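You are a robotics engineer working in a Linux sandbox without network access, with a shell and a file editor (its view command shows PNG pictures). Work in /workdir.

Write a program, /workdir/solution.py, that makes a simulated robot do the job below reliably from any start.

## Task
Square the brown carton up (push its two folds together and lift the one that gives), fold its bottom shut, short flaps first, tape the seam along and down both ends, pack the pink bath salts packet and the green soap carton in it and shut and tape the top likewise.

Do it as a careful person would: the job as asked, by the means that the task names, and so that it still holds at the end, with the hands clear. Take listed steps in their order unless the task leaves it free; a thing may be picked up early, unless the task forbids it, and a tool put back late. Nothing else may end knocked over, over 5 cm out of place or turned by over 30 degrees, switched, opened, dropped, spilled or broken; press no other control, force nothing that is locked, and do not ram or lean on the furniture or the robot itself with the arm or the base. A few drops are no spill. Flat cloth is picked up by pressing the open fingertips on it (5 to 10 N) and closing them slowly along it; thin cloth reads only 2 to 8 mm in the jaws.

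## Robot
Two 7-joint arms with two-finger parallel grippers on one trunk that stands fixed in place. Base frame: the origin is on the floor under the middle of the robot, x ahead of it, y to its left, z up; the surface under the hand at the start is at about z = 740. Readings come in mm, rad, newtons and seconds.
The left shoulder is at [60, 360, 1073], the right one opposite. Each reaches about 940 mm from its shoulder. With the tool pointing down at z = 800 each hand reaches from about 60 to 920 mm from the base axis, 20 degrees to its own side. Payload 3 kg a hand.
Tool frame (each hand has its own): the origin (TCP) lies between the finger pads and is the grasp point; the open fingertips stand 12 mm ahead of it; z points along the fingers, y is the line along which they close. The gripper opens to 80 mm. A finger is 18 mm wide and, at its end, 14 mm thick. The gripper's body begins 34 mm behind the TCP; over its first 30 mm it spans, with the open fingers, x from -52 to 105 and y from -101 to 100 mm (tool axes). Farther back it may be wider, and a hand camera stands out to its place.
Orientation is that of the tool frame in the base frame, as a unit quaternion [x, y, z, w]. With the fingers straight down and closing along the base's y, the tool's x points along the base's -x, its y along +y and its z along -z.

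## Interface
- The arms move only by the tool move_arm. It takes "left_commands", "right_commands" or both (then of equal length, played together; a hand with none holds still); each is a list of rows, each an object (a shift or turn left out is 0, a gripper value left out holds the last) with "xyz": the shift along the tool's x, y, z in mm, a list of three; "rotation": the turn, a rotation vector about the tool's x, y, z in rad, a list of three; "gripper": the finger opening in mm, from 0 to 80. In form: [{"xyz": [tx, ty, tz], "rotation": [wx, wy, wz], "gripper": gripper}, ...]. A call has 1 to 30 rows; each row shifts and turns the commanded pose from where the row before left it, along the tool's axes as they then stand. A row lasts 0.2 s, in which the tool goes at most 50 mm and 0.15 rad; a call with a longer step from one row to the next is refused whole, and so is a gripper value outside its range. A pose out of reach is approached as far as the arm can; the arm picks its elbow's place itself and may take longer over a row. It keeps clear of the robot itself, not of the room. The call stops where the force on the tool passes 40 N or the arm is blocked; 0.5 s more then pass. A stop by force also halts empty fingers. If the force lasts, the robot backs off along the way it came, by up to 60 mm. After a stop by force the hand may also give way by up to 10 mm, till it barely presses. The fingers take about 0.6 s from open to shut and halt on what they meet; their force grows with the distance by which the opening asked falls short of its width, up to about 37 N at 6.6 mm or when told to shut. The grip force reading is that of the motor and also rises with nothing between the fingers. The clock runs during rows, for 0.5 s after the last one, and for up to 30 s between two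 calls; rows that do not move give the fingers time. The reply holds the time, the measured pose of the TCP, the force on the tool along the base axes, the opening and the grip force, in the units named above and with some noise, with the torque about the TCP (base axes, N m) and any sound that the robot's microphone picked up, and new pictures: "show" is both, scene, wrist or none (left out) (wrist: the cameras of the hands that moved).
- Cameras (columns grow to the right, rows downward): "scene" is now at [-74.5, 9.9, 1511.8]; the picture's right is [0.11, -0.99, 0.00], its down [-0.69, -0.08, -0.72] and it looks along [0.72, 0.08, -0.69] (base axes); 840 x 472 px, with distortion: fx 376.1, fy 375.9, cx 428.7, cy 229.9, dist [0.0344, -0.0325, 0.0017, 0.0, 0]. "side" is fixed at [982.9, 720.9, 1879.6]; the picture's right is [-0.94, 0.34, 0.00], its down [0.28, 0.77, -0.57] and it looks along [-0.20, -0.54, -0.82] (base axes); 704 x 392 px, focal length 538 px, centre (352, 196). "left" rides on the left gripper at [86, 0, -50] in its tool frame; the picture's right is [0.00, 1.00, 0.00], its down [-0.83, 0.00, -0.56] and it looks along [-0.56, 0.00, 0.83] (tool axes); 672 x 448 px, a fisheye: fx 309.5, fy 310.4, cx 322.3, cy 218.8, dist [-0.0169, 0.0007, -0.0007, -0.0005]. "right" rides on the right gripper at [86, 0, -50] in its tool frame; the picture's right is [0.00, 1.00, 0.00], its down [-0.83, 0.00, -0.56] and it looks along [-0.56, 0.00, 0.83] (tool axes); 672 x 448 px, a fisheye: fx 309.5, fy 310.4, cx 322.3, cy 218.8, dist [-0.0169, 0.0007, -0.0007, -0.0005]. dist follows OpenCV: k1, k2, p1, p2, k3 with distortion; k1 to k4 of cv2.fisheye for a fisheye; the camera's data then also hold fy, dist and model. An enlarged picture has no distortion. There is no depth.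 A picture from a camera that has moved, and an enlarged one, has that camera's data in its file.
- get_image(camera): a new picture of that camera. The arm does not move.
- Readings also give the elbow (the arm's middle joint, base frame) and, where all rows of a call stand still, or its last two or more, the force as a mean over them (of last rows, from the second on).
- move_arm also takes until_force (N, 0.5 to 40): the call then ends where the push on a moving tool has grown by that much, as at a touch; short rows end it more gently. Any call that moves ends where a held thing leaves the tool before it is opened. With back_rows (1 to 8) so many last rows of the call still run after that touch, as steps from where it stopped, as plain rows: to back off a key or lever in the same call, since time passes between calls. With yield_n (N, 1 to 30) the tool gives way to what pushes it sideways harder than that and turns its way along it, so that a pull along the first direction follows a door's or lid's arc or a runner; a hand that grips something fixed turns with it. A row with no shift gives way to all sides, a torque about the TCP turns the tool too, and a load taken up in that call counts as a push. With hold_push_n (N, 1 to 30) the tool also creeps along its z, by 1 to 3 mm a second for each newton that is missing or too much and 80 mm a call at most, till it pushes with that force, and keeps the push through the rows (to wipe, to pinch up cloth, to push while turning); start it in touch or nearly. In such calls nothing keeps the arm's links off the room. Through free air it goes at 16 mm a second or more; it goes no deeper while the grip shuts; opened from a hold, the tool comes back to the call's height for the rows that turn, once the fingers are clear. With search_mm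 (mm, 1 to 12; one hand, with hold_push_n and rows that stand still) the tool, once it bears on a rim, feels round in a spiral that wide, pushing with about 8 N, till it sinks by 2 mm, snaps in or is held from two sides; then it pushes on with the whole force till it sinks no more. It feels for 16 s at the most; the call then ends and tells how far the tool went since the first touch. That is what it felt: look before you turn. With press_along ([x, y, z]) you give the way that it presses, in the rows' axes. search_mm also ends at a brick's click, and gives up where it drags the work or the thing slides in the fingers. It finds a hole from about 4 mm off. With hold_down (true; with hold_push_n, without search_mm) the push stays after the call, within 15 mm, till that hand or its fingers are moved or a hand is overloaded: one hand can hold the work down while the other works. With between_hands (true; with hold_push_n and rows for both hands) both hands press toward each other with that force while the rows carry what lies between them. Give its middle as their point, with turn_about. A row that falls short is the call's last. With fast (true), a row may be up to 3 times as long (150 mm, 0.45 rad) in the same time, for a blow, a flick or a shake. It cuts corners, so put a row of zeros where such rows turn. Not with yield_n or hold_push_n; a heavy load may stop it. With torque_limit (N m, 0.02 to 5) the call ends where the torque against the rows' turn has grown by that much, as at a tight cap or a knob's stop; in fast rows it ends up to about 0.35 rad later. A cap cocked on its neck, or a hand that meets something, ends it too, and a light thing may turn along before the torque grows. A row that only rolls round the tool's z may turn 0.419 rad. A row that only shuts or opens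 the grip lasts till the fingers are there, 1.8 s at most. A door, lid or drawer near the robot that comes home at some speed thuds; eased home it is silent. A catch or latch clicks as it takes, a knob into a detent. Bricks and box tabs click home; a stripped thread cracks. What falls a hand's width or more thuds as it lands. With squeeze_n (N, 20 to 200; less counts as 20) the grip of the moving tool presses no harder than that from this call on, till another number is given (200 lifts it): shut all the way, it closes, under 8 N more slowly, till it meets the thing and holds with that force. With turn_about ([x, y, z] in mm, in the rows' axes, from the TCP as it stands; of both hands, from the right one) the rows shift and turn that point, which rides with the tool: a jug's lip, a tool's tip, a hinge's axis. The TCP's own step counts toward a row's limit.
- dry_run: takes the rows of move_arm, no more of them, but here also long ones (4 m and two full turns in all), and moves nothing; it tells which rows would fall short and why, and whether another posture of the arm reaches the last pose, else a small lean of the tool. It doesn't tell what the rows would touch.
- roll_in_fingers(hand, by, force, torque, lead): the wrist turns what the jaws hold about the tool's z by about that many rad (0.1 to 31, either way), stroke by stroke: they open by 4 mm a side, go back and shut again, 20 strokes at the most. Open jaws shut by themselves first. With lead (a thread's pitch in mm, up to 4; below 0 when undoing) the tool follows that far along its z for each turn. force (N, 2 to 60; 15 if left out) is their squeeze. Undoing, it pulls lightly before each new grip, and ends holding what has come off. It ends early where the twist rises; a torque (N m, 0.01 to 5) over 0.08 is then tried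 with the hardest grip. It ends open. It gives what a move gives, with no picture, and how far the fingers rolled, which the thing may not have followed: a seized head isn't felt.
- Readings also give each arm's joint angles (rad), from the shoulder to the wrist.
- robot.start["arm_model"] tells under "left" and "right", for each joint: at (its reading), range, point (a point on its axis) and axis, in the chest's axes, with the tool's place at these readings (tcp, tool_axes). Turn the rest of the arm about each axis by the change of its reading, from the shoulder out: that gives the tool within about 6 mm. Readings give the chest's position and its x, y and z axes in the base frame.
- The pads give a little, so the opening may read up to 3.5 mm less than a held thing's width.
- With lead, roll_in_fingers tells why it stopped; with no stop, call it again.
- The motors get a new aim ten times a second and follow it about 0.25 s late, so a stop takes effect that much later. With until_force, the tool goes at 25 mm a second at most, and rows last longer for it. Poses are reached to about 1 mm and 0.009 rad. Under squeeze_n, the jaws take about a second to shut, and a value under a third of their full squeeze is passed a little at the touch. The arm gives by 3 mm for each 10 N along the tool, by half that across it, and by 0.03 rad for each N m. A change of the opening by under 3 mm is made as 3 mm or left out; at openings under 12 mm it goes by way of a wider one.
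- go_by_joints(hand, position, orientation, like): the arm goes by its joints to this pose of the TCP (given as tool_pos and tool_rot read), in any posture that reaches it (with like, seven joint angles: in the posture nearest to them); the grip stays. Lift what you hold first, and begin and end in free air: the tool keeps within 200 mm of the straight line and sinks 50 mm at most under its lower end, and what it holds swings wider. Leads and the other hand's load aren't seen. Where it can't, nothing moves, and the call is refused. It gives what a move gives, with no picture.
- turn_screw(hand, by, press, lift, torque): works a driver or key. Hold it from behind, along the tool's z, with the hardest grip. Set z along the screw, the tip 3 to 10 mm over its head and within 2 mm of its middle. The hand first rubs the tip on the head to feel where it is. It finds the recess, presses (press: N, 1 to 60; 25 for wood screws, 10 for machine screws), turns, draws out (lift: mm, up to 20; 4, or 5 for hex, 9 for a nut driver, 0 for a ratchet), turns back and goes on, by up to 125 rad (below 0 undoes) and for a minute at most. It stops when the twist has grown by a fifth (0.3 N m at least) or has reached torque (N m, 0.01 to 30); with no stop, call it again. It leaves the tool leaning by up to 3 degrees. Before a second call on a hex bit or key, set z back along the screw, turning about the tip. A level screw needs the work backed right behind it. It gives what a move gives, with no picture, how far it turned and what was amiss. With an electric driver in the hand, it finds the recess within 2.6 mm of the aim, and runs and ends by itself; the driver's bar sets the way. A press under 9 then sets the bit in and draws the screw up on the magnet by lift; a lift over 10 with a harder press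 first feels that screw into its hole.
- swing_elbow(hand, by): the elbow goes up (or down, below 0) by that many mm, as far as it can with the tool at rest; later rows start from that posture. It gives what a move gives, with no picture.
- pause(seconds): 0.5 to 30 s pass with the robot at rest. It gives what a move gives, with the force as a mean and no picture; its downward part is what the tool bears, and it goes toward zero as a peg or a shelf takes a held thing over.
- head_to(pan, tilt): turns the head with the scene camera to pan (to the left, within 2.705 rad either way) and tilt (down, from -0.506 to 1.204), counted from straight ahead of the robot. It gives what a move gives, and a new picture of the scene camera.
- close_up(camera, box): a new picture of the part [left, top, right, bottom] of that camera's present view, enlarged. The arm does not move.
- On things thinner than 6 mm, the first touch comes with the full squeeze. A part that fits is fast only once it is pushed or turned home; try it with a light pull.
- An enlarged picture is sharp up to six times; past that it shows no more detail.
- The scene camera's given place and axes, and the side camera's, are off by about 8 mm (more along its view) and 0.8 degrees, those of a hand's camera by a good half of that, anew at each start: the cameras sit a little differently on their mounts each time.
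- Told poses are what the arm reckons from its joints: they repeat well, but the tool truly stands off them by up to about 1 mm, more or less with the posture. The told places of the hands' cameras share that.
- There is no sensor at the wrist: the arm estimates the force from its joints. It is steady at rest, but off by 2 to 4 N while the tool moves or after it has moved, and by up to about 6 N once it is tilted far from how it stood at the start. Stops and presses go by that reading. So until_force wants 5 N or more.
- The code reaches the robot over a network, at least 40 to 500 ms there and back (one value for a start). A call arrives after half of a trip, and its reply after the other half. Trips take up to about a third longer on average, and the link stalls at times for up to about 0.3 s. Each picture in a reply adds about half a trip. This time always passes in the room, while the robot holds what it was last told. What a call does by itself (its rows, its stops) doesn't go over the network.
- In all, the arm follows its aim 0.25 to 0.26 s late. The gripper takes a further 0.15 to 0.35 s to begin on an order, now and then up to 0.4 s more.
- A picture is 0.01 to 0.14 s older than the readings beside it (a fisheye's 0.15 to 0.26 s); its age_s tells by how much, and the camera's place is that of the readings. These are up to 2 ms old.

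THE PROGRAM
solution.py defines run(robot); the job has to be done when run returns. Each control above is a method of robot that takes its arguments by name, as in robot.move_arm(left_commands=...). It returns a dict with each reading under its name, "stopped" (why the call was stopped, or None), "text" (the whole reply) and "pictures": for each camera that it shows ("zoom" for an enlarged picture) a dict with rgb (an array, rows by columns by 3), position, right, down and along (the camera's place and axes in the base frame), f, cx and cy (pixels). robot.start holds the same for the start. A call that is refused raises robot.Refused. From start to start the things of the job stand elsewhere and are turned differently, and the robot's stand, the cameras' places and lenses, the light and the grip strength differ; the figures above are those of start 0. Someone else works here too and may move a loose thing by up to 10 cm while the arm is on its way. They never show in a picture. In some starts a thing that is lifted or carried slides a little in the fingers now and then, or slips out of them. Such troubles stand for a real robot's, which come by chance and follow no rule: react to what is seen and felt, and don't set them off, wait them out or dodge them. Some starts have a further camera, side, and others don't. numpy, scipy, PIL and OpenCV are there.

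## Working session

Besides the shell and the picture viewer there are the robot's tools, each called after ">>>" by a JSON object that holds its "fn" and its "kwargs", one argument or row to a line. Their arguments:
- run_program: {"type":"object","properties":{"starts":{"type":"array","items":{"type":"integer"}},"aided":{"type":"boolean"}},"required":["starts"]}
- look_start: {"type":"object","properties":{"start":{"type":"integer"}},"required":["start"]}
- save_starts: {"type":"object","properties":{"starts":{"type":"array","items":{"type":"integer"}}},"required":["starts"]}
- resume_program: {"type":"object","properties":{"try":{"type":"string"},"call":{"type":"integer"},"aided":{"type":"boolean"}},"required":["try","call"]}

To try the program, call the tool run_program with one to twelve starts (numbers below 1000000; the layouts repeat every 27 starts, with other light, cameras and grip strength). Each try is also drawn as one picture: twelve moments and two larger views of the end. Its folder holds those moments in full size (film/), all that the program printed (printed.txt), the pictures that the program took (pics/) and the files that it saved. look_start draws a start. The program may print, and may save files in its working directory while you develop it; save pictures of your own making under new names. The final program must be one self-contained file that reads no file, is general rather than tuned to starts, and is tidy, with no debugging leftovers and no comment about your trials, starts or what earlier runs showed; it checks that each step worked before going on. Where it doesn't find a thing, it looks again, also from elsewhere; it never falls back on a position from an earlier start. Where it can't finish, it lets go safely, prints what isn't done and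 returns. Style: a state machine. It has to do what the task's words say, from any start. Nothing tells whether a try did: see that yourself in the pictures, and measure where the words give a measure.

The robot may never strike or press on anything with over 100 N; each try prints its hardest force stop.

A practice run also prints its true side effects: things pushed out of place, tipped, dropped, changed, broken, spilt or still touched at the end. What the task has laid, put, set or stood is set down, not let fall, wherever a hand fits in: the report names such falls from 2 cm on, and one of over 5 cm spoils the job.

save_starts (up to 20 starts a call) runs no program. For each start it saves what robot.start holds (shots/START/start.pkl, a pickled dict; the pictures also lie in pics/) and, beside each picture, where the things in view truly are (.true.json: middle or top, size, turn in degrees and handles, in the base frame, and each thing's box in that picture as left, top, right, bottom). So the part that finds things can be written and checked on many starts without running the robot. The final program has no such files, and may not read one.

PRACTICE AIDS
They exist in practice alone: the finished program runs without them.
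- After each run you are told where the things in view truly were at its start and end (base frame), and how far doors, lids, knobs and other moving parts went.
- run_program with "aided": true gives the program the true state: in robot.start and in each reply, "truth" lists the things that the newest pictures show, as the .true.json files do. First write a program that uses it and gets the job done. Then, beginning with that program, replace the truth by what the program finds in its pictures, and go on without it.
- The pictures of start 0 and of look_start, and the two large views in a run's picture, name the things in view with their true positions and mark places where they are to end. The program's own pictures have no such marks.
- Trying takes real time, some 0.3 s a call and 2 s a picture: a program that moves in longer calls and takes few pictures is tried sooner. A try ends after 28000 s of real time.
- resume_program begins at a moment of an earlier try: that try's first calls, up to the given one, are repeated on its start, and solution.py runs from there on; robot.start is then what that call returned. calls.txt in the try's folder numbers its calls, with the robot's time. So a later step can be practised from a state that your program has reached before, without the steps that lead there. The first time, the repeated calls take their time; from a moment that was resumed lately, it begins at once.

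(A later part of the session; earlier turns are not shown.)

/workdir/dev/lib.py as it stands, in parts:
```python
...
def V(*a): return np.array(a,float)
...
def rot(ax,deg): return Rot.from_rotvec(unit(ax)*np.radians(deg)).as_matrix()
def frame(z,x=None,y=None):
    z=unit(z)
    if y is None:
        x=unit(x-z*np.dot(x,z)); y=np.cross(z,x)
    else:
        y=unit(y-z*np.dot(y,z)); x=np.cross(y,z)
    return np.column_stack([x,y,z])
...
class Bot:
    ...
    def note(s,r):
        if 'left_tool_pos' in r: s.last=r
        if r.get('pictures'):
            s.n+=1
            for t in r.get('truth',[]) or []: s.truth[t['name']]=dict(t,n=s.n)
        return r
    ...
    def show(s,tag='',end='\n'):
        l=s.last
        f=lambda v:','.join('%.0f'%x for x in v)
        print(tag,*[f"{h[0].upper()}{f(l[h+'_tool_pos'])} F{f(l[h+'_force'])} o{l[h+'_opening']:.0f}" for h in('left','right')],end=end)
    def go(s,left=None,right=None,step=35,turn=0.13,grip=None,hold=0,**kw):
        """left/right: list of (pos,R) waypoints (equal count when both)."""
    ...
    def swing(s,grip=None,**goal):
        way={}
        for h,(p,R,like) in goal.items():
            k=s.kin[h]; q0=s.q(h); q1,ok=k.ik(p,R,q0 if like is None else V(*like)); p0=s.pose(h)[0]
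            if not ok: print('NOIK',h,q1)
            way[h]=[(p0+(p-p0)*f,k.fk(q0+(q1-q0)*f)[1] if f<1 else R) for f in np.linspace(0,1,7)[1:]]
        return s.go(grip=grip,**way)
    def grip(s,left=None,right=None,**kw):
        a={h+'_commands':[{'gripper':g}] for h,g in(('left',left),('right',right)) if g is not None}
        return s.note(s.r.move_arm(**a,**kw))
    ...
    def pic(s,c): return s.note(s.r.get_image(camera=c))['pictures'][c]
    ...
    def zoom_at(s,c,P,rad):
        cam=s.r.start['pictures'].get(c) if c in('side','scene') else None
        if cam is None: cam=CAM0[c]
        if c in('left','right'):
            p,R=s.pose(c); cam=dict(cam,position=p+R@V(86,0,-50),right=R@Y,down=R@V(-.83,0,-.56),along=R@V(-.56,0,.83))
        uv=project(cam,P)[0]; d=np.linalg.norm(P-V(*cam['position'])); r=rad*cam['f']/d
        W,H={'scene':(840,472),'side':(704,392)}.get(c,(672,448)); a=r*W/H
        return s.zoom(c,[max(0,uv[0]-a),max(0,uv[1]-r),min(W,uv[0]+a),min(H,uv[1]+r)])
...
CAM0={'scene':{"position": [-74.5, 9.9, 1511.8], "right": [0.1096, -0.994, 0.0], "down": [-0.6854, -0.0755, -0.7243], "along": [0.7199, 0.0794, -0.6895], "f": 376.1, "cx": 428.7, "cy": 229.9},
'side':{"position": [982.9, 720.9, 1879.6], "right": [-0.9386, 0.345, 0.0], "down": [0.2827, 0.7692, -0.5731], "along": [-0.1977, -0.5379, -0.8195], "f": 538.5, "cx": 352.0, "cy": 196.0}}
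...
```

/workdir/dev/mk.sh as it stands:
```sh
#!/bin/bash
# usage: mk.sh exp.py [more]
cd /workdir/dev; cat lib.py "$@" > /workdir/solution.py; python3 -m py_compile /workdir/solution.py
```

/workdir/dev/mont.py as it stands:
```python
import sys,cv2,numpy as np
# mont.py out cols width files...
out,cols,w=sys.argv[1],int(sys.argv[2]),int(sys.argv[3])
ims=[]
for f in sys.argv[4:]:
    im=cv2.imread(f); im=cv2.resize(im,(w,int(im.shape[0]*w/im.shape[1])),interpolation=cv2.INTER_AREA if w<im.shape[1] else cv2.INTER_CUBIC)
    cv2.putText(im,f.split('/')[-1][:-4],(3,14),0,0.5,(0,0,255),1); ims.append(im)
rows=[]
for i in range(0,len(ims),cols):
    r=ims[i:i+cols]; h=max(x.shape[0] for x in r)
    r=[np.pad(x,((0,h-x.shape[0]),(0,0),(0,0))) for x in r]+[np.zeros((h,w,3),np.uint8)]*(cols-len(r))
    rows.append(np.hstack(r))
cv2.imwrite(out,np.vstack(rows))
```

>>> {"fn": "run_program", "kwargs": {
  "starts": [2],
  "aided": true
}}

```text
start 2: the program ran to its end; ended at 38 s after 26 calls; force stops 0; side effects: none; picture: runs/017_start2/film.png
truly, at the start (base frame, mm): brown carton middle [705.0, -175.0, 742.0], turned -90.0 degrees; pink bath salts packet middle [881.0, 32.0, 761.0], turned -58.0 degrees; brown carton inside top [660.0, -175.0, 818.0], turned -90.0 degrees; green soap carton middle [578.0, 64.0, 756.0], turned 20.0 degrees; brown carton back bottom flap middle [616.0, -325.0, 751.0], turned to 0.0 degrees (shut 90.0, open 0.0); brown carton right bottom flap middle [620.0, -355.0, 744.0], turned to -0.0 degrees (shut 90.0, open 0.0); brown carton back wall middle [705.0, -325.0, 751.0], turned to 178.0 degrees (shut 90.0, open 0.0); brown carton front bottom flap middle [616.0, -175.0, 742.0], turned to 0.0 degrees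 (shut 90.0, open 0.0); brown carton back top flap middle [794.0, -325.0, 751.0], turned to 0.0 degrees (shut 90.0, open 0.0); brown carton left bottom flap middle [620.0, -145.0, 748.0], turned to 0.0 degrees (shut 90.0, open 0.0); brown carton left wall middle [705.0, -145.0, 748.0], turned to 2.0 degrees (shut 90.0, open 0.0); brown carton front top flap middle [794.0, -175.0, 742.0], turned to 0.0 degrees (shut 90.0, open 0.0); brown carton left top flap middle [790.0, -145.0, 748.0], turned to 0.0 degrees (shut 90.0, open 0.0); red tape gun middle [744.0, -586.0, 769.0], turned 10.0 degrees
truly, at the end (base frame, mm): brown carton middle [705.0, -175.0, 742.0], turned -90.0 degrees; pink bath salts packet middle [881.0, 32.0, 761.0], turned -58.0 degrees; brown carton inside top [660.0, -175.0, 818.0], turned -90.0 degrees; green soap carton middle [578.0, 64.0, 756.0], turned 20.0 degrees; brown carton right bottom flap middle [620.0, -355.0, 744.0], turned to -0.0 degrees (shut 90.0, open 0.0); brown carton back bottom flap middle [616.0, -325.0, 751.0], turned to 0.0 degrees (shut 90.0, open 0.0); red tape gun middle [729.0, -607.0, 769.0], turned 21.0 degrees; brown carton right wall middle [705.0, -355.0, 744.0], turned to 2.0 degrees (shut 90.0, open 0.0); brown carton back wall middle [705.0, -325.0, 751.0], turned to 178.0 degrees (shut 90.0, open 0.0); brown carton back top flap middle [794.0, -325.0, 751.0], turned to 0.0 degrees (shut 90.0, open 0.0); brown carton front bottom flap middle [616.0, -175.0, 742.0], turned to 0.0 degrees (shut 90.0, open 0.0); brown carton left bottom flap middle [620.0, -145.0, 748.0], turned to 0.0 degrees (shut 90.0, open 0.0); brown carton left wall middle [705.0, -145.0, 748.0], turned to 2.0 degrees (shut 90.0,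 open 0.0); brown carton front top flap middle [794.0, -175.0, 742.0], turned to 0.0 degrees (shut 90.0, open 0.0); brown carton left top flap middle [790.0, -145.0, 748.0], turned to 0.0 degrees (shut 90.0, open 0.0)
truly, parts that move: brown carton back bottom flap turns from 90 (shut) to 0 (open) degrees: 0 at the start, 0 to 0 on the way, 0 at the end; brown carton right bottom flap turns from 90 (shut) to 0 (open) degrees: -0 at the start, -0 to -0 on the way, -0 at the end; brown carton back wall turns from 90 (shut) to 0 (open) degrees: 178 at the start, 178 to 178 on the way, 178 at the end; brown carton front bottom flap turns from 90 (shut) to 0 (open) degrees: 0 at the start, 0 to 0 on the way, 0 at the end; brown carton back top flap turns from 90 (shut) to 0 (open) degrees: 0 at the start, 0 to 0 on the way, 0 at the end; brown carton left bottom flap turns from 90 (shut) to 0 (open) degrees: 0 at the start, 0 to 0 on the way, 0 at the end; brown carton left wall turns from 90 (shut) to 0 (open) degrees: 2 at the start, 2 to 2 on the way, 2 at the end; brown carton front top flap turns from 90 (shut) to 0 (open) degrees: 0 at the start, 0 to 0 on the way, 0 at the end
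grip L450,350,1100 F0,0,-0 o80 R702,-610,769 F1,-1,-0 o22
39.8
STOP row 6 (right hand): the held thing left the tool; the comma
lift L450,350,1100 F0,0,-1 o80 R702,-610,947 F-2,-2,-1 o0
{'name': 'red tape gun', 'centre': [729.0, -607.0, 769.0], 'size': [307.0, 125.0, 58.0], 'yaw': 21.0, 'tilt': 0, 'foot_top_z': [740.0, 798.0], 'handles': [[647.0, -656.0, 769.0]], 'n': 3} [0.36, -0.26, 0.0]
above L450,350,1100 F0,-1,-1 o80 R696,-498,946 F1,-4,4 o0[0.07, -0.07, 0.32] 0.0 ["right joints allow a turn about the tool's z of: [1.745, -4.538]"]
{'name': 'red tape gun', 'centre': [729.0, -607.0, 769.0], 'size': [307.0, 125.0, 58.0], 'yaw': 21.0, 'tilt': 0, 'foot_top_z': [740.0, 798.0], 'handles': [[647.0, -656.0, 769.0]], 'n': 5}
0 L450,350,1100 F0,-1,-1 o80 R697,-500,931 F0,-3,5 o0
-4 L450,350,1100 F0,-1,-1 o80 R697,-500,927 F1,-4,7 o0
-8 L450,350,1100 F0,-1,-1 o80 R697,-500,922 F-1,-3,6 o0
press L450,350,1100 F0,-1,-1 o80 R697,-500,922 F-1,-3,6 o0[-0.12, -0.1, 0.19] 0.0 ["right joints allow a turn about the tool's z of: [1.745, -4.363]"]
1 L450,350,1100 F0,-1,-0 o80 R667,-500,924 F-1,-4,3 o0[0.03, -0.07, 0.08] 0.0 ["right joints allow a turn about the tool's z of: [1.745, -4.014]"]
2 L450,350,1100 F0,-0,-0 o80 R637,-500,925 F2,-4,4 o0[0.05, -0.14, 0.46] 0.0 ["right joints allow a turn about the tool's z of: [1.92, -4.538]"]
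3 L450,350,1100 F0,-1,-1 o80 R607,-500,924 F1,-3,3 o0[0.14, 0.01, 0.33] 0.0 ["right joints allow a turn about the tool's z of: [1.92, -4.538]"]
4 L450,350,1100 F-0,-1,-0 o80 R577,-500,925 F1,-5,2 o0[0.24, -0.09, 0.33] 0.0 ["right joints allow a turn about the tool's z of: [2.094, -4.538]"]
{'name': 'red tape gun', 'centre': [729.0, -607.0, 769.0], 'size': [307.0, 125.0, 58.0], 'yaw': 21.0, 'tilt': 0, 'foot_top_z': [740.0, 798.0], 'handles': [[647.0, -656.0, 769.0]], 'n': 15}
['brown carton', 'pink bath salts packet', 'brown carton inside', 'green soap carton', 'brown carton back bottom flap', 'brown carton right bottom flap', 'brown carton back wall', 'brown carton front bottom flap', 'brown carton back top flap', 'brown carton left bottom flap', 'brown carton left wall', 'brown carton front top flap', 'brown carton left top flap', 'red tape gun', 'brown carton right wall', 'brown carton right top flap']
```

View /workdir/runs/017_start2/film.png

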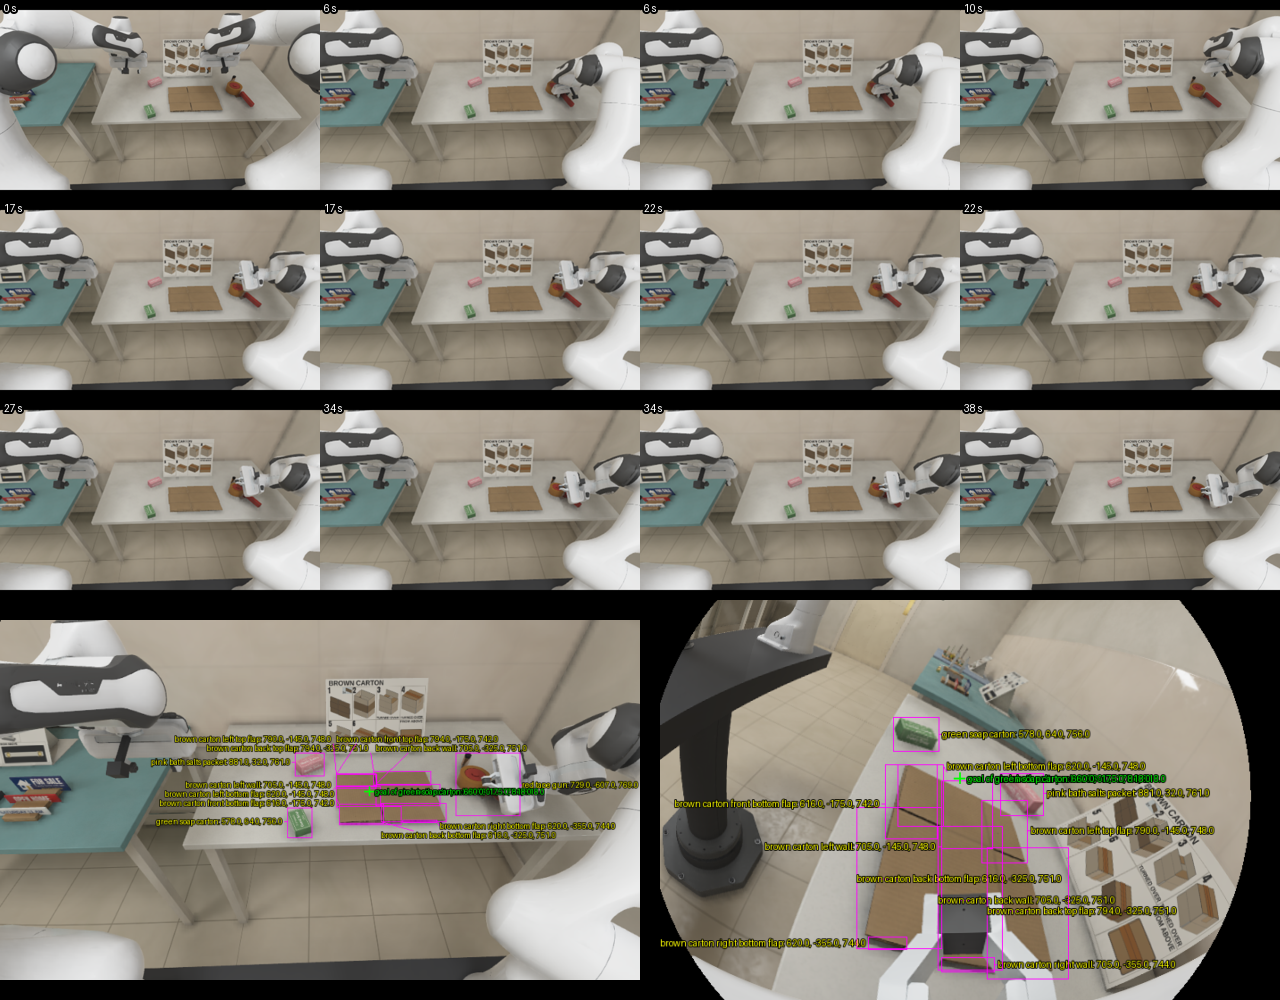

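```bash
cd /workdir && ls runs/017_start2/pics | head; python3 dev/mont.py /tmp/m.png 2 640 runs/017_start2/pics/001_right.png runs/017_start2/pics/002_right.png; cat runs/017_start2/calls.txt | head -8
```

```text
000_left.json
000_left.png
000_right.json
000_right.png
000_scene.json
000_scene.png
000_side.json
000_side.png
004_right.json
004_right.png
1 2.9 s move_arm
2 5.6 s move_arm
3 6.0 s get_image
4 8.1 s move_arm
5 10.2 s move_arm
6 15.1 s move_arm
7 17.2 s move_arm
8 17.6 s close_up[ WARN:0@0.006] global loadsave.cpp:275 findDecoder imread_('runs/017_start2/pics/001_right.png'): can't open/read file: check file path/integrity
Traceback (most recent call last):
  File "/workdir/dev/mont.py", line 6, in <module>
    im=cv2.imread(f); im=cv2.resize(im,(w,int(im.shape[0]*w/im.shape[1])),interpolation=cv2.INTER_AREA if w<im.shape[1] else cv2.INTER_CUBIC)
                                              ^^^^^^^^
AttributeError: 'NoneType' object has no attribute 'shape'
```

View /tmp/m.png

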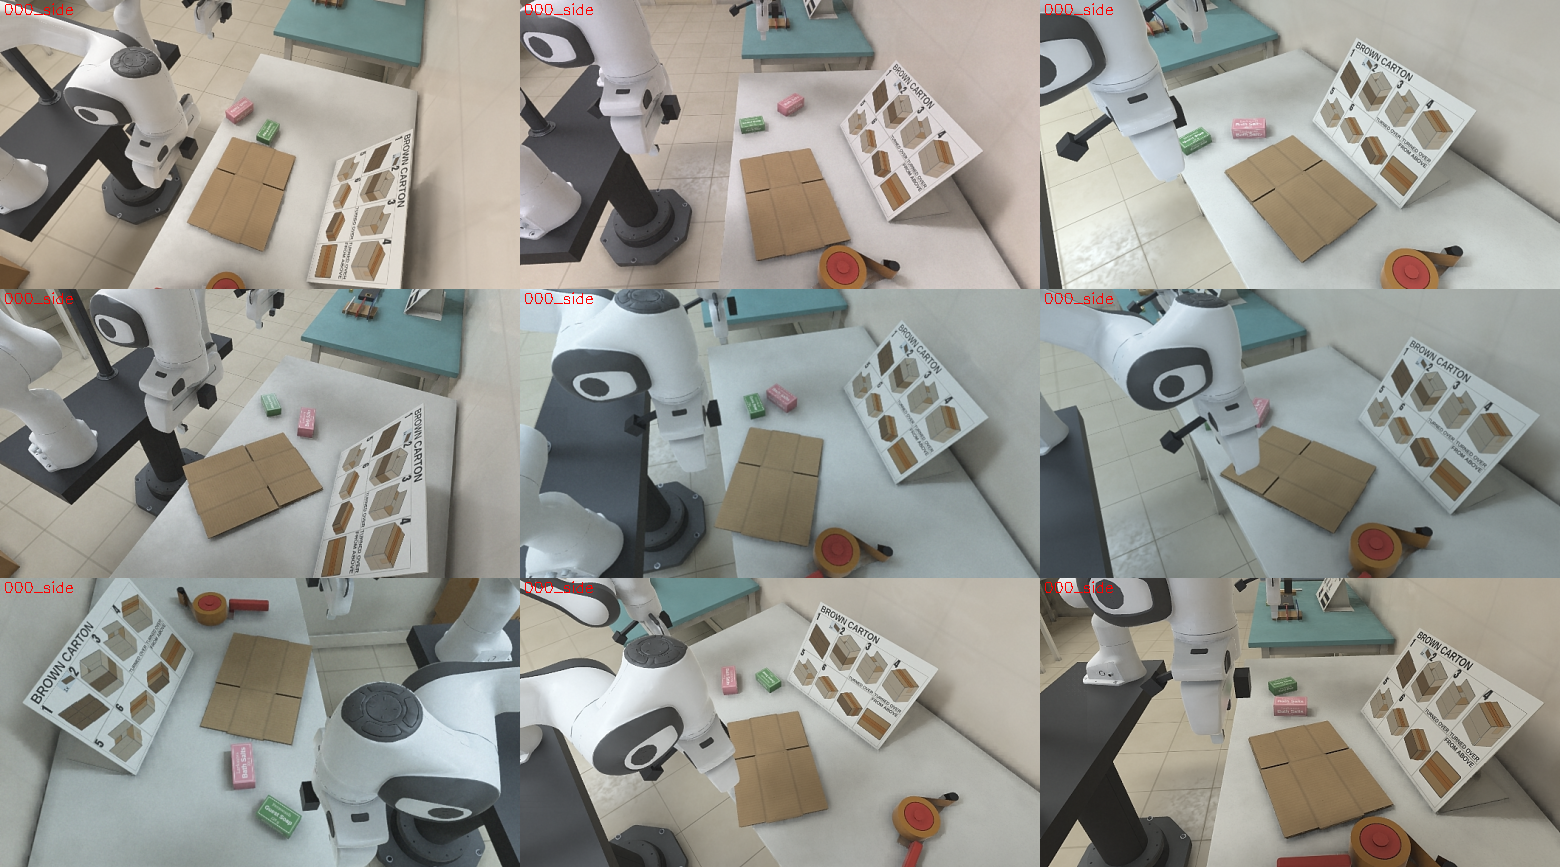

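```bash
cd /workdir && ls runs/017_start2/pics | grep png | head -12; python3 dev/mont.py /tmp/m.png 2 640 runs/017_start2/pics/004_right.png $(ls runs/017_start2/pics/*right.png | sed -n 3p)
```

```text
000_left.png
000_right.png
000_scene.png
000_side.png
004_right.png
006_right.png
006_scene.png
010_zoom.png
011_zoom.png
016_zoom.png
017_zoom.png
020_zoom.png
```

View /tmp/m.png

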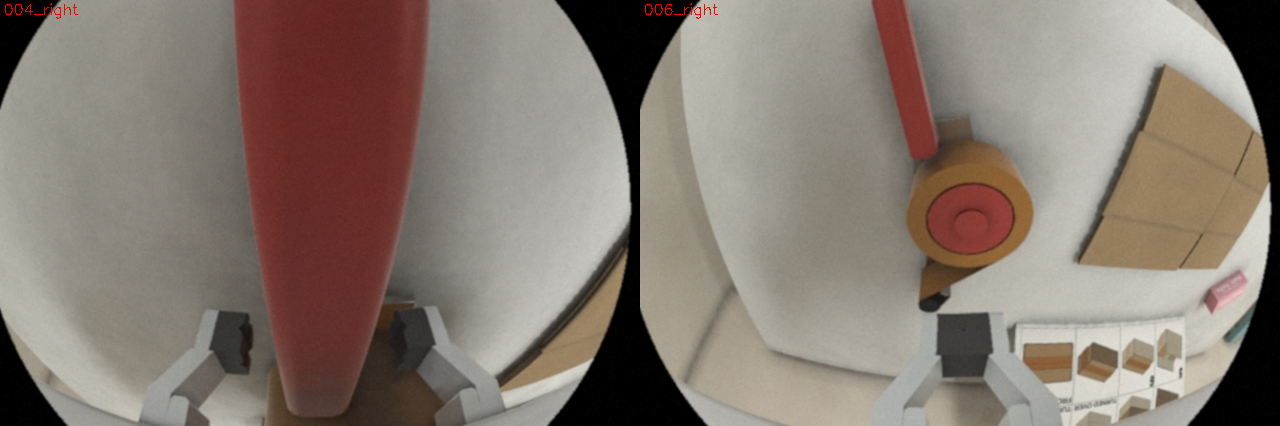

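```bash
cd /workdir && cat > dev/e9.py <<'EOF'
def run(robot):
    b=Bot(robot)
    t=b.truth['red tape gun']; G=V(*t['centre']); gx=rot(Z,t['yaw'])@X; gy=np.cross(Z,gx)
    p=G-40*gx-16.5*gy-Z*3; R=frame(-Z,x=-gx)
    b.go(left=(V(450,350,1100),None),right=(p+Z*130,R),grip={'right':50})
    b.go(right=(p,R),step=20,hold=2)
    b.grip(right=0); b.show('grip'); print(b.last['right_grip_force'])
    for z in (5,15,30,50,80,120,160):
        b.go(right=(p+Z*z,R),step=8,hold=3); b.show(z,' '); b.zoom_at('side',G+Z*z*.6,130); t=b.truth['red tape gun']; print(t['centre'],t['tilt'],t['yaw'],t['handles'],b.last['right_wrist_torque'],b.last['right_opening'])
EOF
dev/mk.sh kin.py e9.py
```

```text
(no output)
```

>>> {"fn": "run_program", "kwargs": {
  "starts": [2],
  "aided": true
}}

```text
start 2: the program ran to its end; ended at 26 s after 17 calls; force stops 0; side effects: tape gun is still touched; picture: runs/018_start2/film.png
truly, at the start (base frame, mm): brown carton middle [705.0, -175.0, 742.0], turned -90.0 degrees; pink bath salts packet middle [881.0, 32.0, 761.0], turned -58.0 degrees; brown carton inside top [660.0, -175.0, 818.0], turned -90.0 degrees; green soap carton middle [578.0, 64.0, 756.0], turned 20.0 degrees; brown carton back bottom flap middle [616.0, -325.0, 751.0], turned to 0.0 degrees (shut 90.0, open 0.0); brown carton right bottom flap middle [620.0, -355.0, 744.0], turned to -0.0 degrees (shut 90.0, open 0.0); brown carton back wall middle [705.0, -325.0, 751.0], turned to 178.0 degrees (shut 90.0, open 0.0); brown carton front bottom flap middle [616.0, -175.0, 742.0], turned to 0.0 degrees (shut 90.0, open 0.0); brown carton back top flap middle [794.0, -325.0, 751.0], turned to 0.0 degrees (shut 90.0, open 0.0); brown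 carton left bottom flap middle [620.0, -145.0, 748.0], turned to 0.0 degrees (shut 90.0, open 0.0); brown carton left wall middle [705.0, -145.0, 748.0], turned to 2.0 degrees (shut 90.0, open 0.0); brown carton front top flap middle [794.0, -175.0, 742.0], turned to 0.0 degrees (shut 90.0, open 0.0); brown carton left top flap middle [790.0, -145.0, 748.0], turned to 0.0 degrees (shut 90.0, open 0.0); red tape gun middle [744.0, -586.0, 769.0], turned 10.0 degrees
truly, at the end (base frame, mm): brown carton middle [705.0, -175.0, 742.0], turned -90.0 degrees; pink bath salts packet middle [881.0, 32.0, 761.0], turned -58.0 degrees; brown carton inside top [660.0, -175.0, 818.0], turned -90.0 degrees; green soap carton middle [578.0, 64.0, 756.0], turned 20.0 degrees; red tape gun middle [744.0, -584.0, 929.0], turned 10.0 degrees; brown carton right wall middle [705.0, -355.0, 744.0], turned to 2.0 degrees (shut 90.0, open 0.0); brown carton right top flap middle [790.0, -355.0, 744.0], turned to -0.0 degrees (shut 90.0, open 0.0); brown carton right bottom flap middle [620.0, -355.0, 744.0], turned to -0.0 degrees (shut 90.0, open 0.0); brown carton back wall middle [705.0, -325.0, 751.0], turned to 178.0 degrees (shut 90.0, open 0.0); brown carton back top flap middle [794.0, -325.0, 751.0], turned to 0.0 degrees (shut 90.0, open 0.0); brown carton back bottom flap middle [616.0, -325.0, 751.0], turned to 0.0 degrees (shut 90.0, open 0.0)
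truly, parts that move: brown carton back bottom flap turns from 90 (shut) to 0 (open) degrees: 0 at the start, 0 to 0 on the way, 0 at the end; brown carton right bottom flap turns from 90 (shut) to 0 (open) degrees: -0 at the start, -0 to -0 on the way, -0 at the end; brown carton back wall turns from 90 (shut) to 0 (open) degrees: 178 at the start, 178 to 178 on the way, 178 at the end; brown carton front bottom flap turns from 90 (shut) to 0 (open) degrees: 0 at the start, 0 to 0 on the way, 0 at the end; brown carton back top flap turns from 90 (shut) to 0 (open) degrees: 0 at the start, 0 to 0 on the way, 0 at the end; brown carton left bottom flap turns from 90 (shut) to 0 (open) degrees: 0 at the start, 0 to 0 on the way, 0 at the end; brown carton left wall turns from 90 (shut) to 0 (open) degrees: 2 at the start, 2 to 2 on the way, 2 at the end; brown carton front top flap turns from 90 (shut) to 0 (open) degrees: 0 at the start, 0 to 0 on the way, 0 at the end
grip L450,350,1100 F1,-1,-1 o80 R707,-610,766 F-1,-3,-1 o22
39.9
5 L450,350,1100 F1,-1,-1 o80 R707,-610,769 F-0,-1,-6 o22 [744.0, -585.0, 772.0] 0 10.0 [[655.0, -618.0, 772.0]] [-0.05, 0.25, -0.01] 21.8
15 L450,350,1100 F1,-1,-1 o80 R708,-610,783 F-1,-1,-5 o22 [744.0, -585.0, 786.0] 0 10.0 [[655.0, -618.0, 785.0]] [-0.01, 0.11, 0.14] 21.8
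30 L450,350,1100 F1,-1,-1 o80 R707,-609,796 F-1,0,-7 o22 [743.0, -584.0, 800.0] 0 10.0 [[654.0, -618.0, 799.0]] [-0.28, 0.05, 0.09] 21.8
50 L450,350,1100 F1,-0,-1 o80 R708,-609,816 F-0,-0,-7 o22 [744.0, -585.0, 819.0] 0 10.0 [[655.0, -618.0, 819.0]] [-0.1, 0.18, 0.17] 21.8
80 L450,350,1100 F0,-1,-1 o80 R708,-609,846 F-1,-2,-8 o22 [744.0, -585.0, 849.0] 0 10.0 [[655.0, -618.0, 849.0]] [-0.01, 0.09, -0.02] 21.8
120 L450,350,1100 F0,-0,-1 o80 R707,-610,886 F0,-2,-5 o22 [744.0, -585.0, 890.0] 0 10.0 [[655.0, -618.0, 890.0]] [0.05, 0.24, 0.13] 21.8
160 L450,350,1100 F1,-1,-1 o80 R708,-609,926 F-0,-3,-6 o22 [744.0, -584.0, 929.0] 0 10.0 [[655.0, -618.0, 929.0]] [0.13, 0.17, 0.08] 21.8
```

```bash
cd /workdir && python3 dev/mont.py /tmp/m.png 3 450 $(ls runs/018_start2/pics/*zoom.png)
```

```text
(no output)
```

View /tmp/m.png

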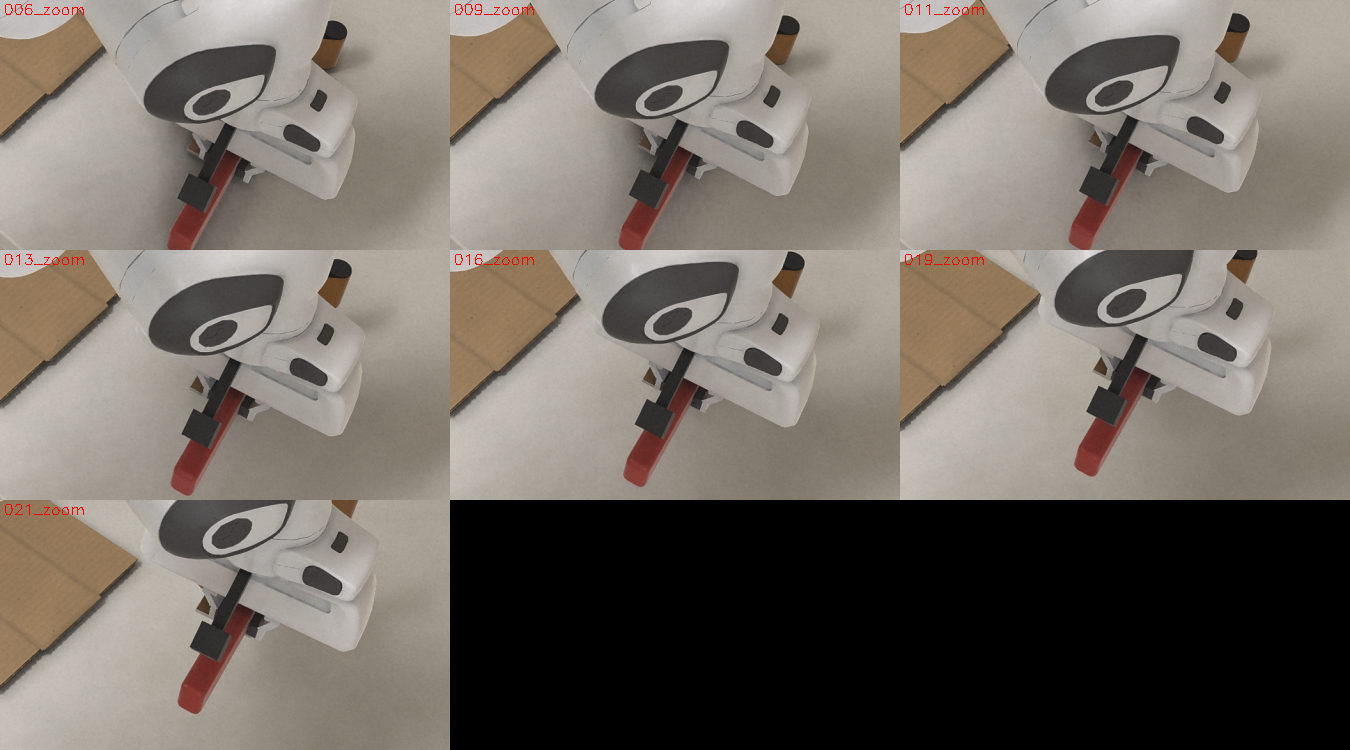

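```bash
cd /workdir && cat > dev/e10.py <<'EOF'
def run(robot):
    b=Bot(robot); b.note(robot.pause(seconds=0.5))
    for k in('scene','side'): CAM0[k]={a:v for a,v in b.pic(k).items() if a!='rgb'}
    ROL=V(-181,-34.5,-3)
    def pose(c,e):
        a=np.radians(e); gx=X*np.cos(a)-Z*np.sin(a); R=frame(Y,x=-gx)
        return c-R@ROL,R
    c=V(760,-520,752)
    b.go(right=(b.pose('right')[0]+Z*80,None),step=15)
    b.swing(right=(*pose(c+Z*100,60),[-0.2,0.8,0,1.9,1.4,1.7,0.2]))
    def st(k,c):
        b.show(k,''); print(b.last['right_wrist_torque'],b.last['right_opening'],[l for l in b.last['text'].split('\n') if (':' not in l[:24] or 'sound' in l) and 'allow' not in l][:3],end=' '); b.zoom_at('side',c+Z*30,110)
        t=b.truth['red tape gun']; print(t['centre'],t['tilt'],t['yaw'],t['handles'])
    b.go(right=pose(c+Z*15,60),hold=3); st('above',c)
    for z in (0,-4,-8):
        b.go(right=pose(c+Z*z,60),step=4,hold=3); b.show(z)
    st('press',c)
    for i in range(1,5):
        b.go(right=pose(c-Z*6-X*30*i,60),step=10,hold=3); st(i,c-X*30*i)
    print(list(b.truth)[-3:])
EOF
dev/mk.sh kin.py e10.py
```

```text
(no output)
```

>>> {"fn": "resume_program", "kwargs": {
  "try": "018_start2",
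  "call": 17,
  "aided": true
}}

```text
start 2: the program ran to its end; ended at 55 s after 19 calls; force stops 0; side effects: tape gun is still touched; picture: runs/019_start2/film.png
truly, at the start (base frame, mm): brown carton middle [705.0, -175.0, 742.0], turned -90.0 degrees; pink bath salts packet middle [881.0, 32.0, 761.0], turned -58.0 degrees; brown carton inside top [660.0, -175.0, 818.0], turned -90.0 degrees; green soap carton middle [578.0, 64.0, 756.0], turned 20.0 degrees; brown carton back bottom flap middle [616.0, -325.0, 751.0], turned to 0.0 degrees (shut 90.0, open 0.0); brown carton right bottom flap middle [620.0, -355.0, 744.0], turned to -0.0 degrees (shut 90.0, open 0.0); brown carton back wall middle [705.0, -325.0, 751.0], turned to 178.0 degrees (shut 90.0, open 0.0); brown carton front bottom flap middle [616.0, -175.0, 742.0], turned to 0.0 degrees (shut 90.0, open 0.0); brown carton back top flap middle [794.0, -325.0, 751.0], turned to 0.0 degrees (shut 90.0, open 0.0); brown carton left bottom flap middle [620.0, -145.0, 748.0], turned to 0.0 degrees (shut 90.0, open 0.0); brown carton left wall middle [705.0, -145.0, 748.0], turned to 2.0 degrees (shut 90.0, open 0.0); brown carton front top flap middle [794.0, -175.0, 742.0], turned to 0.0 degrees (shut 90.0, open 0.0); brown carton left top flap middle [790.0, -145.0, 748.0], turned to 0.0 degrees (shut 90.0, open 0.0); red tape gun middle [744.0, -586.0, 769.0], turned 10.0 degrees
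truly, at the end (base frame, mm): brown carton middle [705.0, -175.0, 742.0], turned -90.0 degrees; pink bath salts packet middle [881.0, 32.0, 761.0], turned -58.0 degrees; brown carton inside top [660.0, -175.0, 818.0], turned -90.0 degrees; green soap carton middle [578.0, 64.0, 756.0], turned 20.0 degrees; red tape gun middle [615.0, -521.0, 898.0], turned 0.0 degrees; brown carton right bottom flap middle [620.0, -355.0, 744.0], turned to -0.0 degrees (shut 90.0, open 0.0); brown carton back bottom flap middle [616.0, -325.0, 751.0], turned to 0.0 degrees (shut 90.0, open 0.0); brown carton back wall middle [705.0, -325.0, 751.0], turned to 178.0 degrees (shut 90.0, open 0.0); brown carton back top flap middle [794.0, -325.0, 751.0], turned to 0.0 degrees (shut 90.0, open 0.0); brown carton front bottom flap middle [616.0, -175.0, 742.0], turned to 0.0 degrees (shut 90.0, open 0.0); brown carton left bottom flap middle [620.0, -145.0, 748.0], turned to 0.0 degrees (shut 90.0, open 0.0); brown carton left wall middle [705.0, -145.0, 748.0], turned to 2.0 degrees (shut 90.0, open 0.0); brown carton front top flap middle [794.0, -175.0, 742.0], turned to 0.0 degrees (shut 90.0, open 0.0)
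truly, parts that move: brown carton back bottom flap turns from 90 (shut) to 0 (open) degrees: 0 at the start, 0 to 0 on the way, 0 at the end; brown carton right bottom flap turns from 90 (shut) to 0 (open) degrees: -0 at the start, -0 to -0 on the way, -0 at the end; brown carton back wall turns from 90 (shut) to 0 (open) degrees: 178 at the start, 178 to 178 on the way, 178 at the end; brown carton front bottom flap turns from 90 (shut) to 0 (open) degrees: 0 at the start, 0 to 0 on the way, 0 at the end; brown carton back top flap turns from 90 (shut) to 0 (open) degrees: 0 at the start, 0 to 0 on the way, 0 at the end; brown carton left bottom flap turns from 90 (shut) to 0 (open) degrees: 0 at the start, 0 to 0 on the way, 0 at the end; brown carton left wall turns from 90 (shut) to 0 (open) degrees: 2 at the start, 2 to 2 on the way, 2 at the end; brown carton front top flap turns from 90 (shut) to 0 (open) degrees: 0 at the start, 0 to 0 on the way, 0 at the end
above L450,350,1100 F1,-0,-0 o80 R700,-517,940 F-0,-4,-1 o22[0.18, 0.11, 0.1] 21.8 [] [734.0, -520.0, 913.0] 90 -1.0 [[673.0, -520.0, 986.0]]
0 L450,350,1100 F2,0,-0 o80 R699,-517,926 F-0,-2,-0 o22
-4 L450,350,1100 F2,0,-0 o80 R700,-517,925 F-2,-2,8 o22
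-8 L450,350,1100 F2,-0,-0 o80 R700,-517,924 F-1,-1,20 o22
press L450,350,1100 F2,-0,-0 o80 R700,-517,924 F-1,-1,20 o22[-0.03, -0.81, 0.36] 21.8 [] [736.0, -520.0, 899.0] 90 0.0 [[672.0, -520.0, 969.0]]
1 L450,350,1100 F2,-0,-1 o80 R670,-517,920 F1,-3,16 o23[0.25, -1.27, 0.1] 23.1 [] [707.0, -520.0, 897.0] 90 -1.0 [[639.0, -520.0, 963.0]]
2 L450,350,1100 F2,-0,-1 o80 R640,-517,920 F6,-4,14 o23[0.26, -1.24, 0.64] 23.1 [] [676.0, -520.0, 897.0] 90 0.0 [[609.0, -520.0, 964.0]]
3 L450,350,1100 F1,-0,-1 o80 R609,-517,921 F1,-3,15 o23[0.08, -1.12, 0.2] 23.1 [] [646.0, -520.0, 897.0] 90 0.0 [[579.0, -520.0, 965.0]]
4 L450,350,1100 F1,0,-1 o80 R579,-518,921 F3,-5,12 o23[0.17, -1.02, 0.39] 23.1 [] [615.0, -521.0, 898.0] 90 0.0 [[549.0, -520.0, 966.0]]
['brown carton left wall', 'brown carton left bottom flap', 'brown carton left top flap']
```

```bash
cd /workdir && python3 dev/mont.py /tmp/m.png 3 450 $(ls runs/019_start2/pics/*zoom.png | tail -6)
```

```text
(no output)
```

View /tmp/m.png

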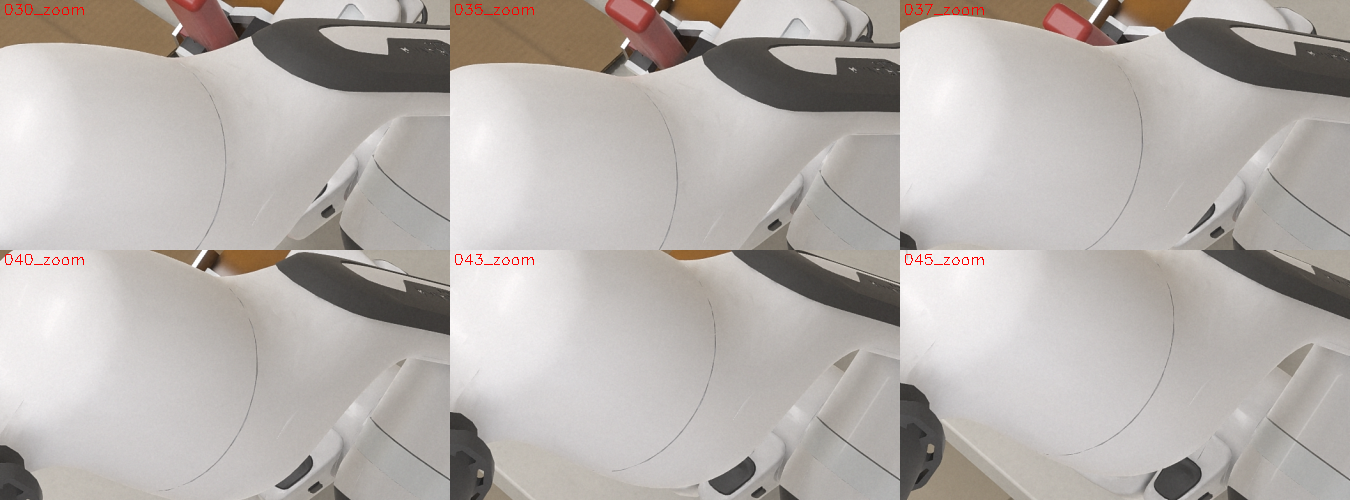

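View /workdir/runs/019_start2/film.png

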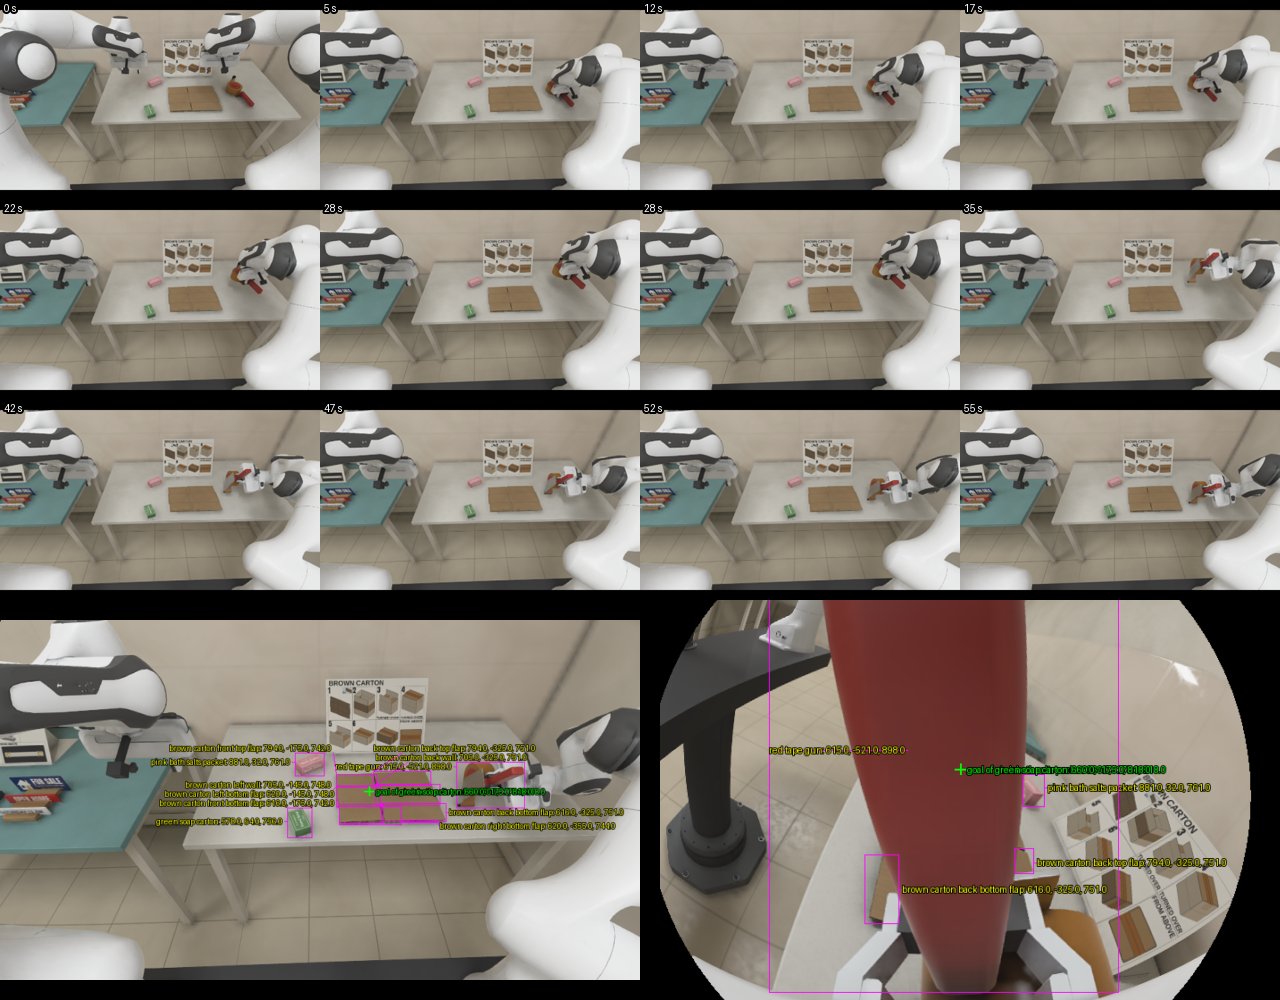

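```bash
cd /workdir && cat > dev/e11.py <<'EOF'
def run(robot):
    b=Bot(robot); b.note(robot.pause(seconds=0.5))
    ROL=V(-181,-34.5,-3)
    def pose(c,e):
        a=np.radians(e); gx=X*np.cos(a)-Z*np.sin(a); R=frame(Y,x=-gx)
        return c-R@ROL,R
    c=V(640,-520,752)
    b.swing(left=(V(680,-200,900),frame(-Y,x=Z),[0.1,0.9,0.3,1.7,1.8,1.2,0.2]))
    def st(k,c):
        b.show(k,''); print(b.last['right_wrist_torque'],b.last['right_opening'],[l for l in b.last['text'].split('\n') if (':' not in l[:24] or 'sound' in l) and 'allow' not in l][:3]); b.zoom_at('left',c+V(40,0,30),100)
    st('now',c)
    b.go(right=pose(c+Z*15,60),hold=3,step=8); st('up',c)
    b.go(right=pose(c+Z*50,60),hold=3,step=8); st('up',c)
EOF
dev/mk.sh kin.py e11.py
```

```text
(no output)
```

>>> {"fn": "resume_program", "kwargs": {
  "try": "019_start2",
  "call": 36,
  "aided": true
}}

```text
start 2: the program ran to its end; ended at 68 s after 7 calls; force stops 0; side effects: tape gun is still touched; picture: runs/020_start2/film.png
truly, at the start (base frame, mm): brown carton middle [705.0, -175.0, 742.0], turned -90.0 degrees; pink bath salts packet middle [881.0, 32.0, 761.0], turned -58.0 degrees; brown carton inside top [660.0, -175.0, 818.0], turned -90.0 degrees; green soap carton middle [578.0, 64.0, 756.0], turned 20.0 degrees; brown carton back bottom flap middle [616.0, -325.0, 751.0], turned to 0.0 degrees (shut 90.0, open 0.0); brown carton right bottom flap middle [620.0, -355.0, 744.0], turned to -0.0 degrees (shut 90.0, open 0.0); brown carton back wall middle [705.0, -325.0, 751.0], turned to 178.0 degrees (shut 90.0, open 0.0); brown carton front bottom flap middle [616.0, -175.0, 742.0], turned to 0.0 degrees (shut 90.0, open 0.0); brown carton back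 top flap middle [794.0, -325.0, 751.0], turned to 0.0 degrees (shut 90.0, open 0.0); brown carton left bottom flap middle [620.0, -145.0, 748.0], turned to 0.0 degrees (shut 90.0, open 0.0); brown carton left wall middle [705.0, -145.0, 748.0], turned to 2.0 degrees (shut 90.0, open 0.0); brown carton front top flap middle [794.0, -175.0, 742.0], turned to 0.0 degrees (shut 90.0, open 0.0); brown carton left top flap middle [790.0, -145.0, 748.0], turned to 0.0 degrees (shut 90.0, open 0.0); red tape gun middle [744.0, -586.0, 769.0], turned 10.0 degrees
truly, at the end (base frame, mm): brown carton middle [705.0, -175.0, 742.0], turned -90.0 degrees; pink bath salts packet middle [881.0, 32.0, 761.0], turned -58.0 degrees; brown carton inside top [660.0, -175.0, 818.0], turned -90.0 degrees; green soap carton middle [578.0, 64.0, 756.0], turned 20.0 degrees; red tape gun middle [613.0, -520.0, 950.0], turned -1.0 degrees; brown carton left wall middle [705.0, -145.0, 748.0], turned to 2.0 degrees (shut 90.0, open 0.0); brown carton left bottom flap middle [620.0, -145.0, 748.0], turned to 0.0 degrees (shut 90.0, open 0.0); brown carton front bottom flap middle [616.0, -175.0, 742.0], turned to 0.0 degrees (shut 90.0, open 0.0); brown carton left top flap middle [790.0, -145.0, 748.0], turned to 0.0 degrees (shut 90.0, open 0.0); brown carton front top flap middle [794.0, -175.0, 742.0], turned to 0.0 degrees (shut 90.0, open 0.0); brown carton back wall middle [705.0, -325.0, 751.0], turned to 178.0 degrees (shut 90.0, open 0.0); brown carton back bottom flap middle [616.0, -325.0, 751.0], turned to 0.0 degrees (shut 90.0, open 0.0); brown carton back top flap middle [794.0, -325.0, 751.0], turned to 0.0 degrees (shut 90.0, open 0.0); brown carton right bottom flap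 middle [620.0, -355.0, 744.0], turned to -0.0 degrees (shut 90.0, open 0.0); carton leaflet middle [1069.0, -250.0, 873.0], turned -90.0 degrees
truly, parts that move: brown carton back bottom flap turns from 90 (shut) to 0 (open) degrees: 0 at the start, 0 to 0 on the way, 0 at the end; brown carton right bottom flap turns from 90 (shut) to 0 (open) degrees: -0 at the start, -0 to -0 on the way, -0 at the end; brown carton back wall turns from 90 (shut) to 0 (open) degrees: 178 at the start, 178 to 178 on the way, 178 at the end; brown carton front bottom flap turns from 90 (shut) to 0 (open) degrees: 0 at the start, 0 to 0 on the way, 0 at the end; brown carton back top flap turns from 90 (shut) to 0 (open) degrees: 0 at the start, 0 to 0 on the way, 0 at the end; brown carton left bottom flap turns from 90 (shut) to 0 (open) degrees: 0 at the start, 0 to 0 on the way, 0 at the end; brown carton left wall turns from 90 (shut) to 0 (open) degrees: 2 at the start, 2 to 2 on the way, 2 at the end; brown carton front top flap turns from 90 (shut) to 0 (open) degrees: 0 at the start, 0 to 0 on the way, 0 at the end
now L680,-200,900 F-0,-1,0 o80 R579,-518,921 F-1,-4,14 o23[0.2, -0.84, 0.14] 23.1 []
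up L681,-200,900 F0,-0,-0 o80 R580,-516,935 F-0,-2,-2 o22[0.2, 0.01, 0.21] 21.8 []
up L681,-200,900 F0,-1,-0 o80 R579,-517,975 F0,-2,-1 o22[0.22, 0.06, 0.16] 21.8 []
```

```bash
cd /workdir && python3 dev/mont.py /tmp/m.png 3 500 $(ls runs/020_start2/pics/*zoom.png | tail -3)
```

```text
(no output)
```

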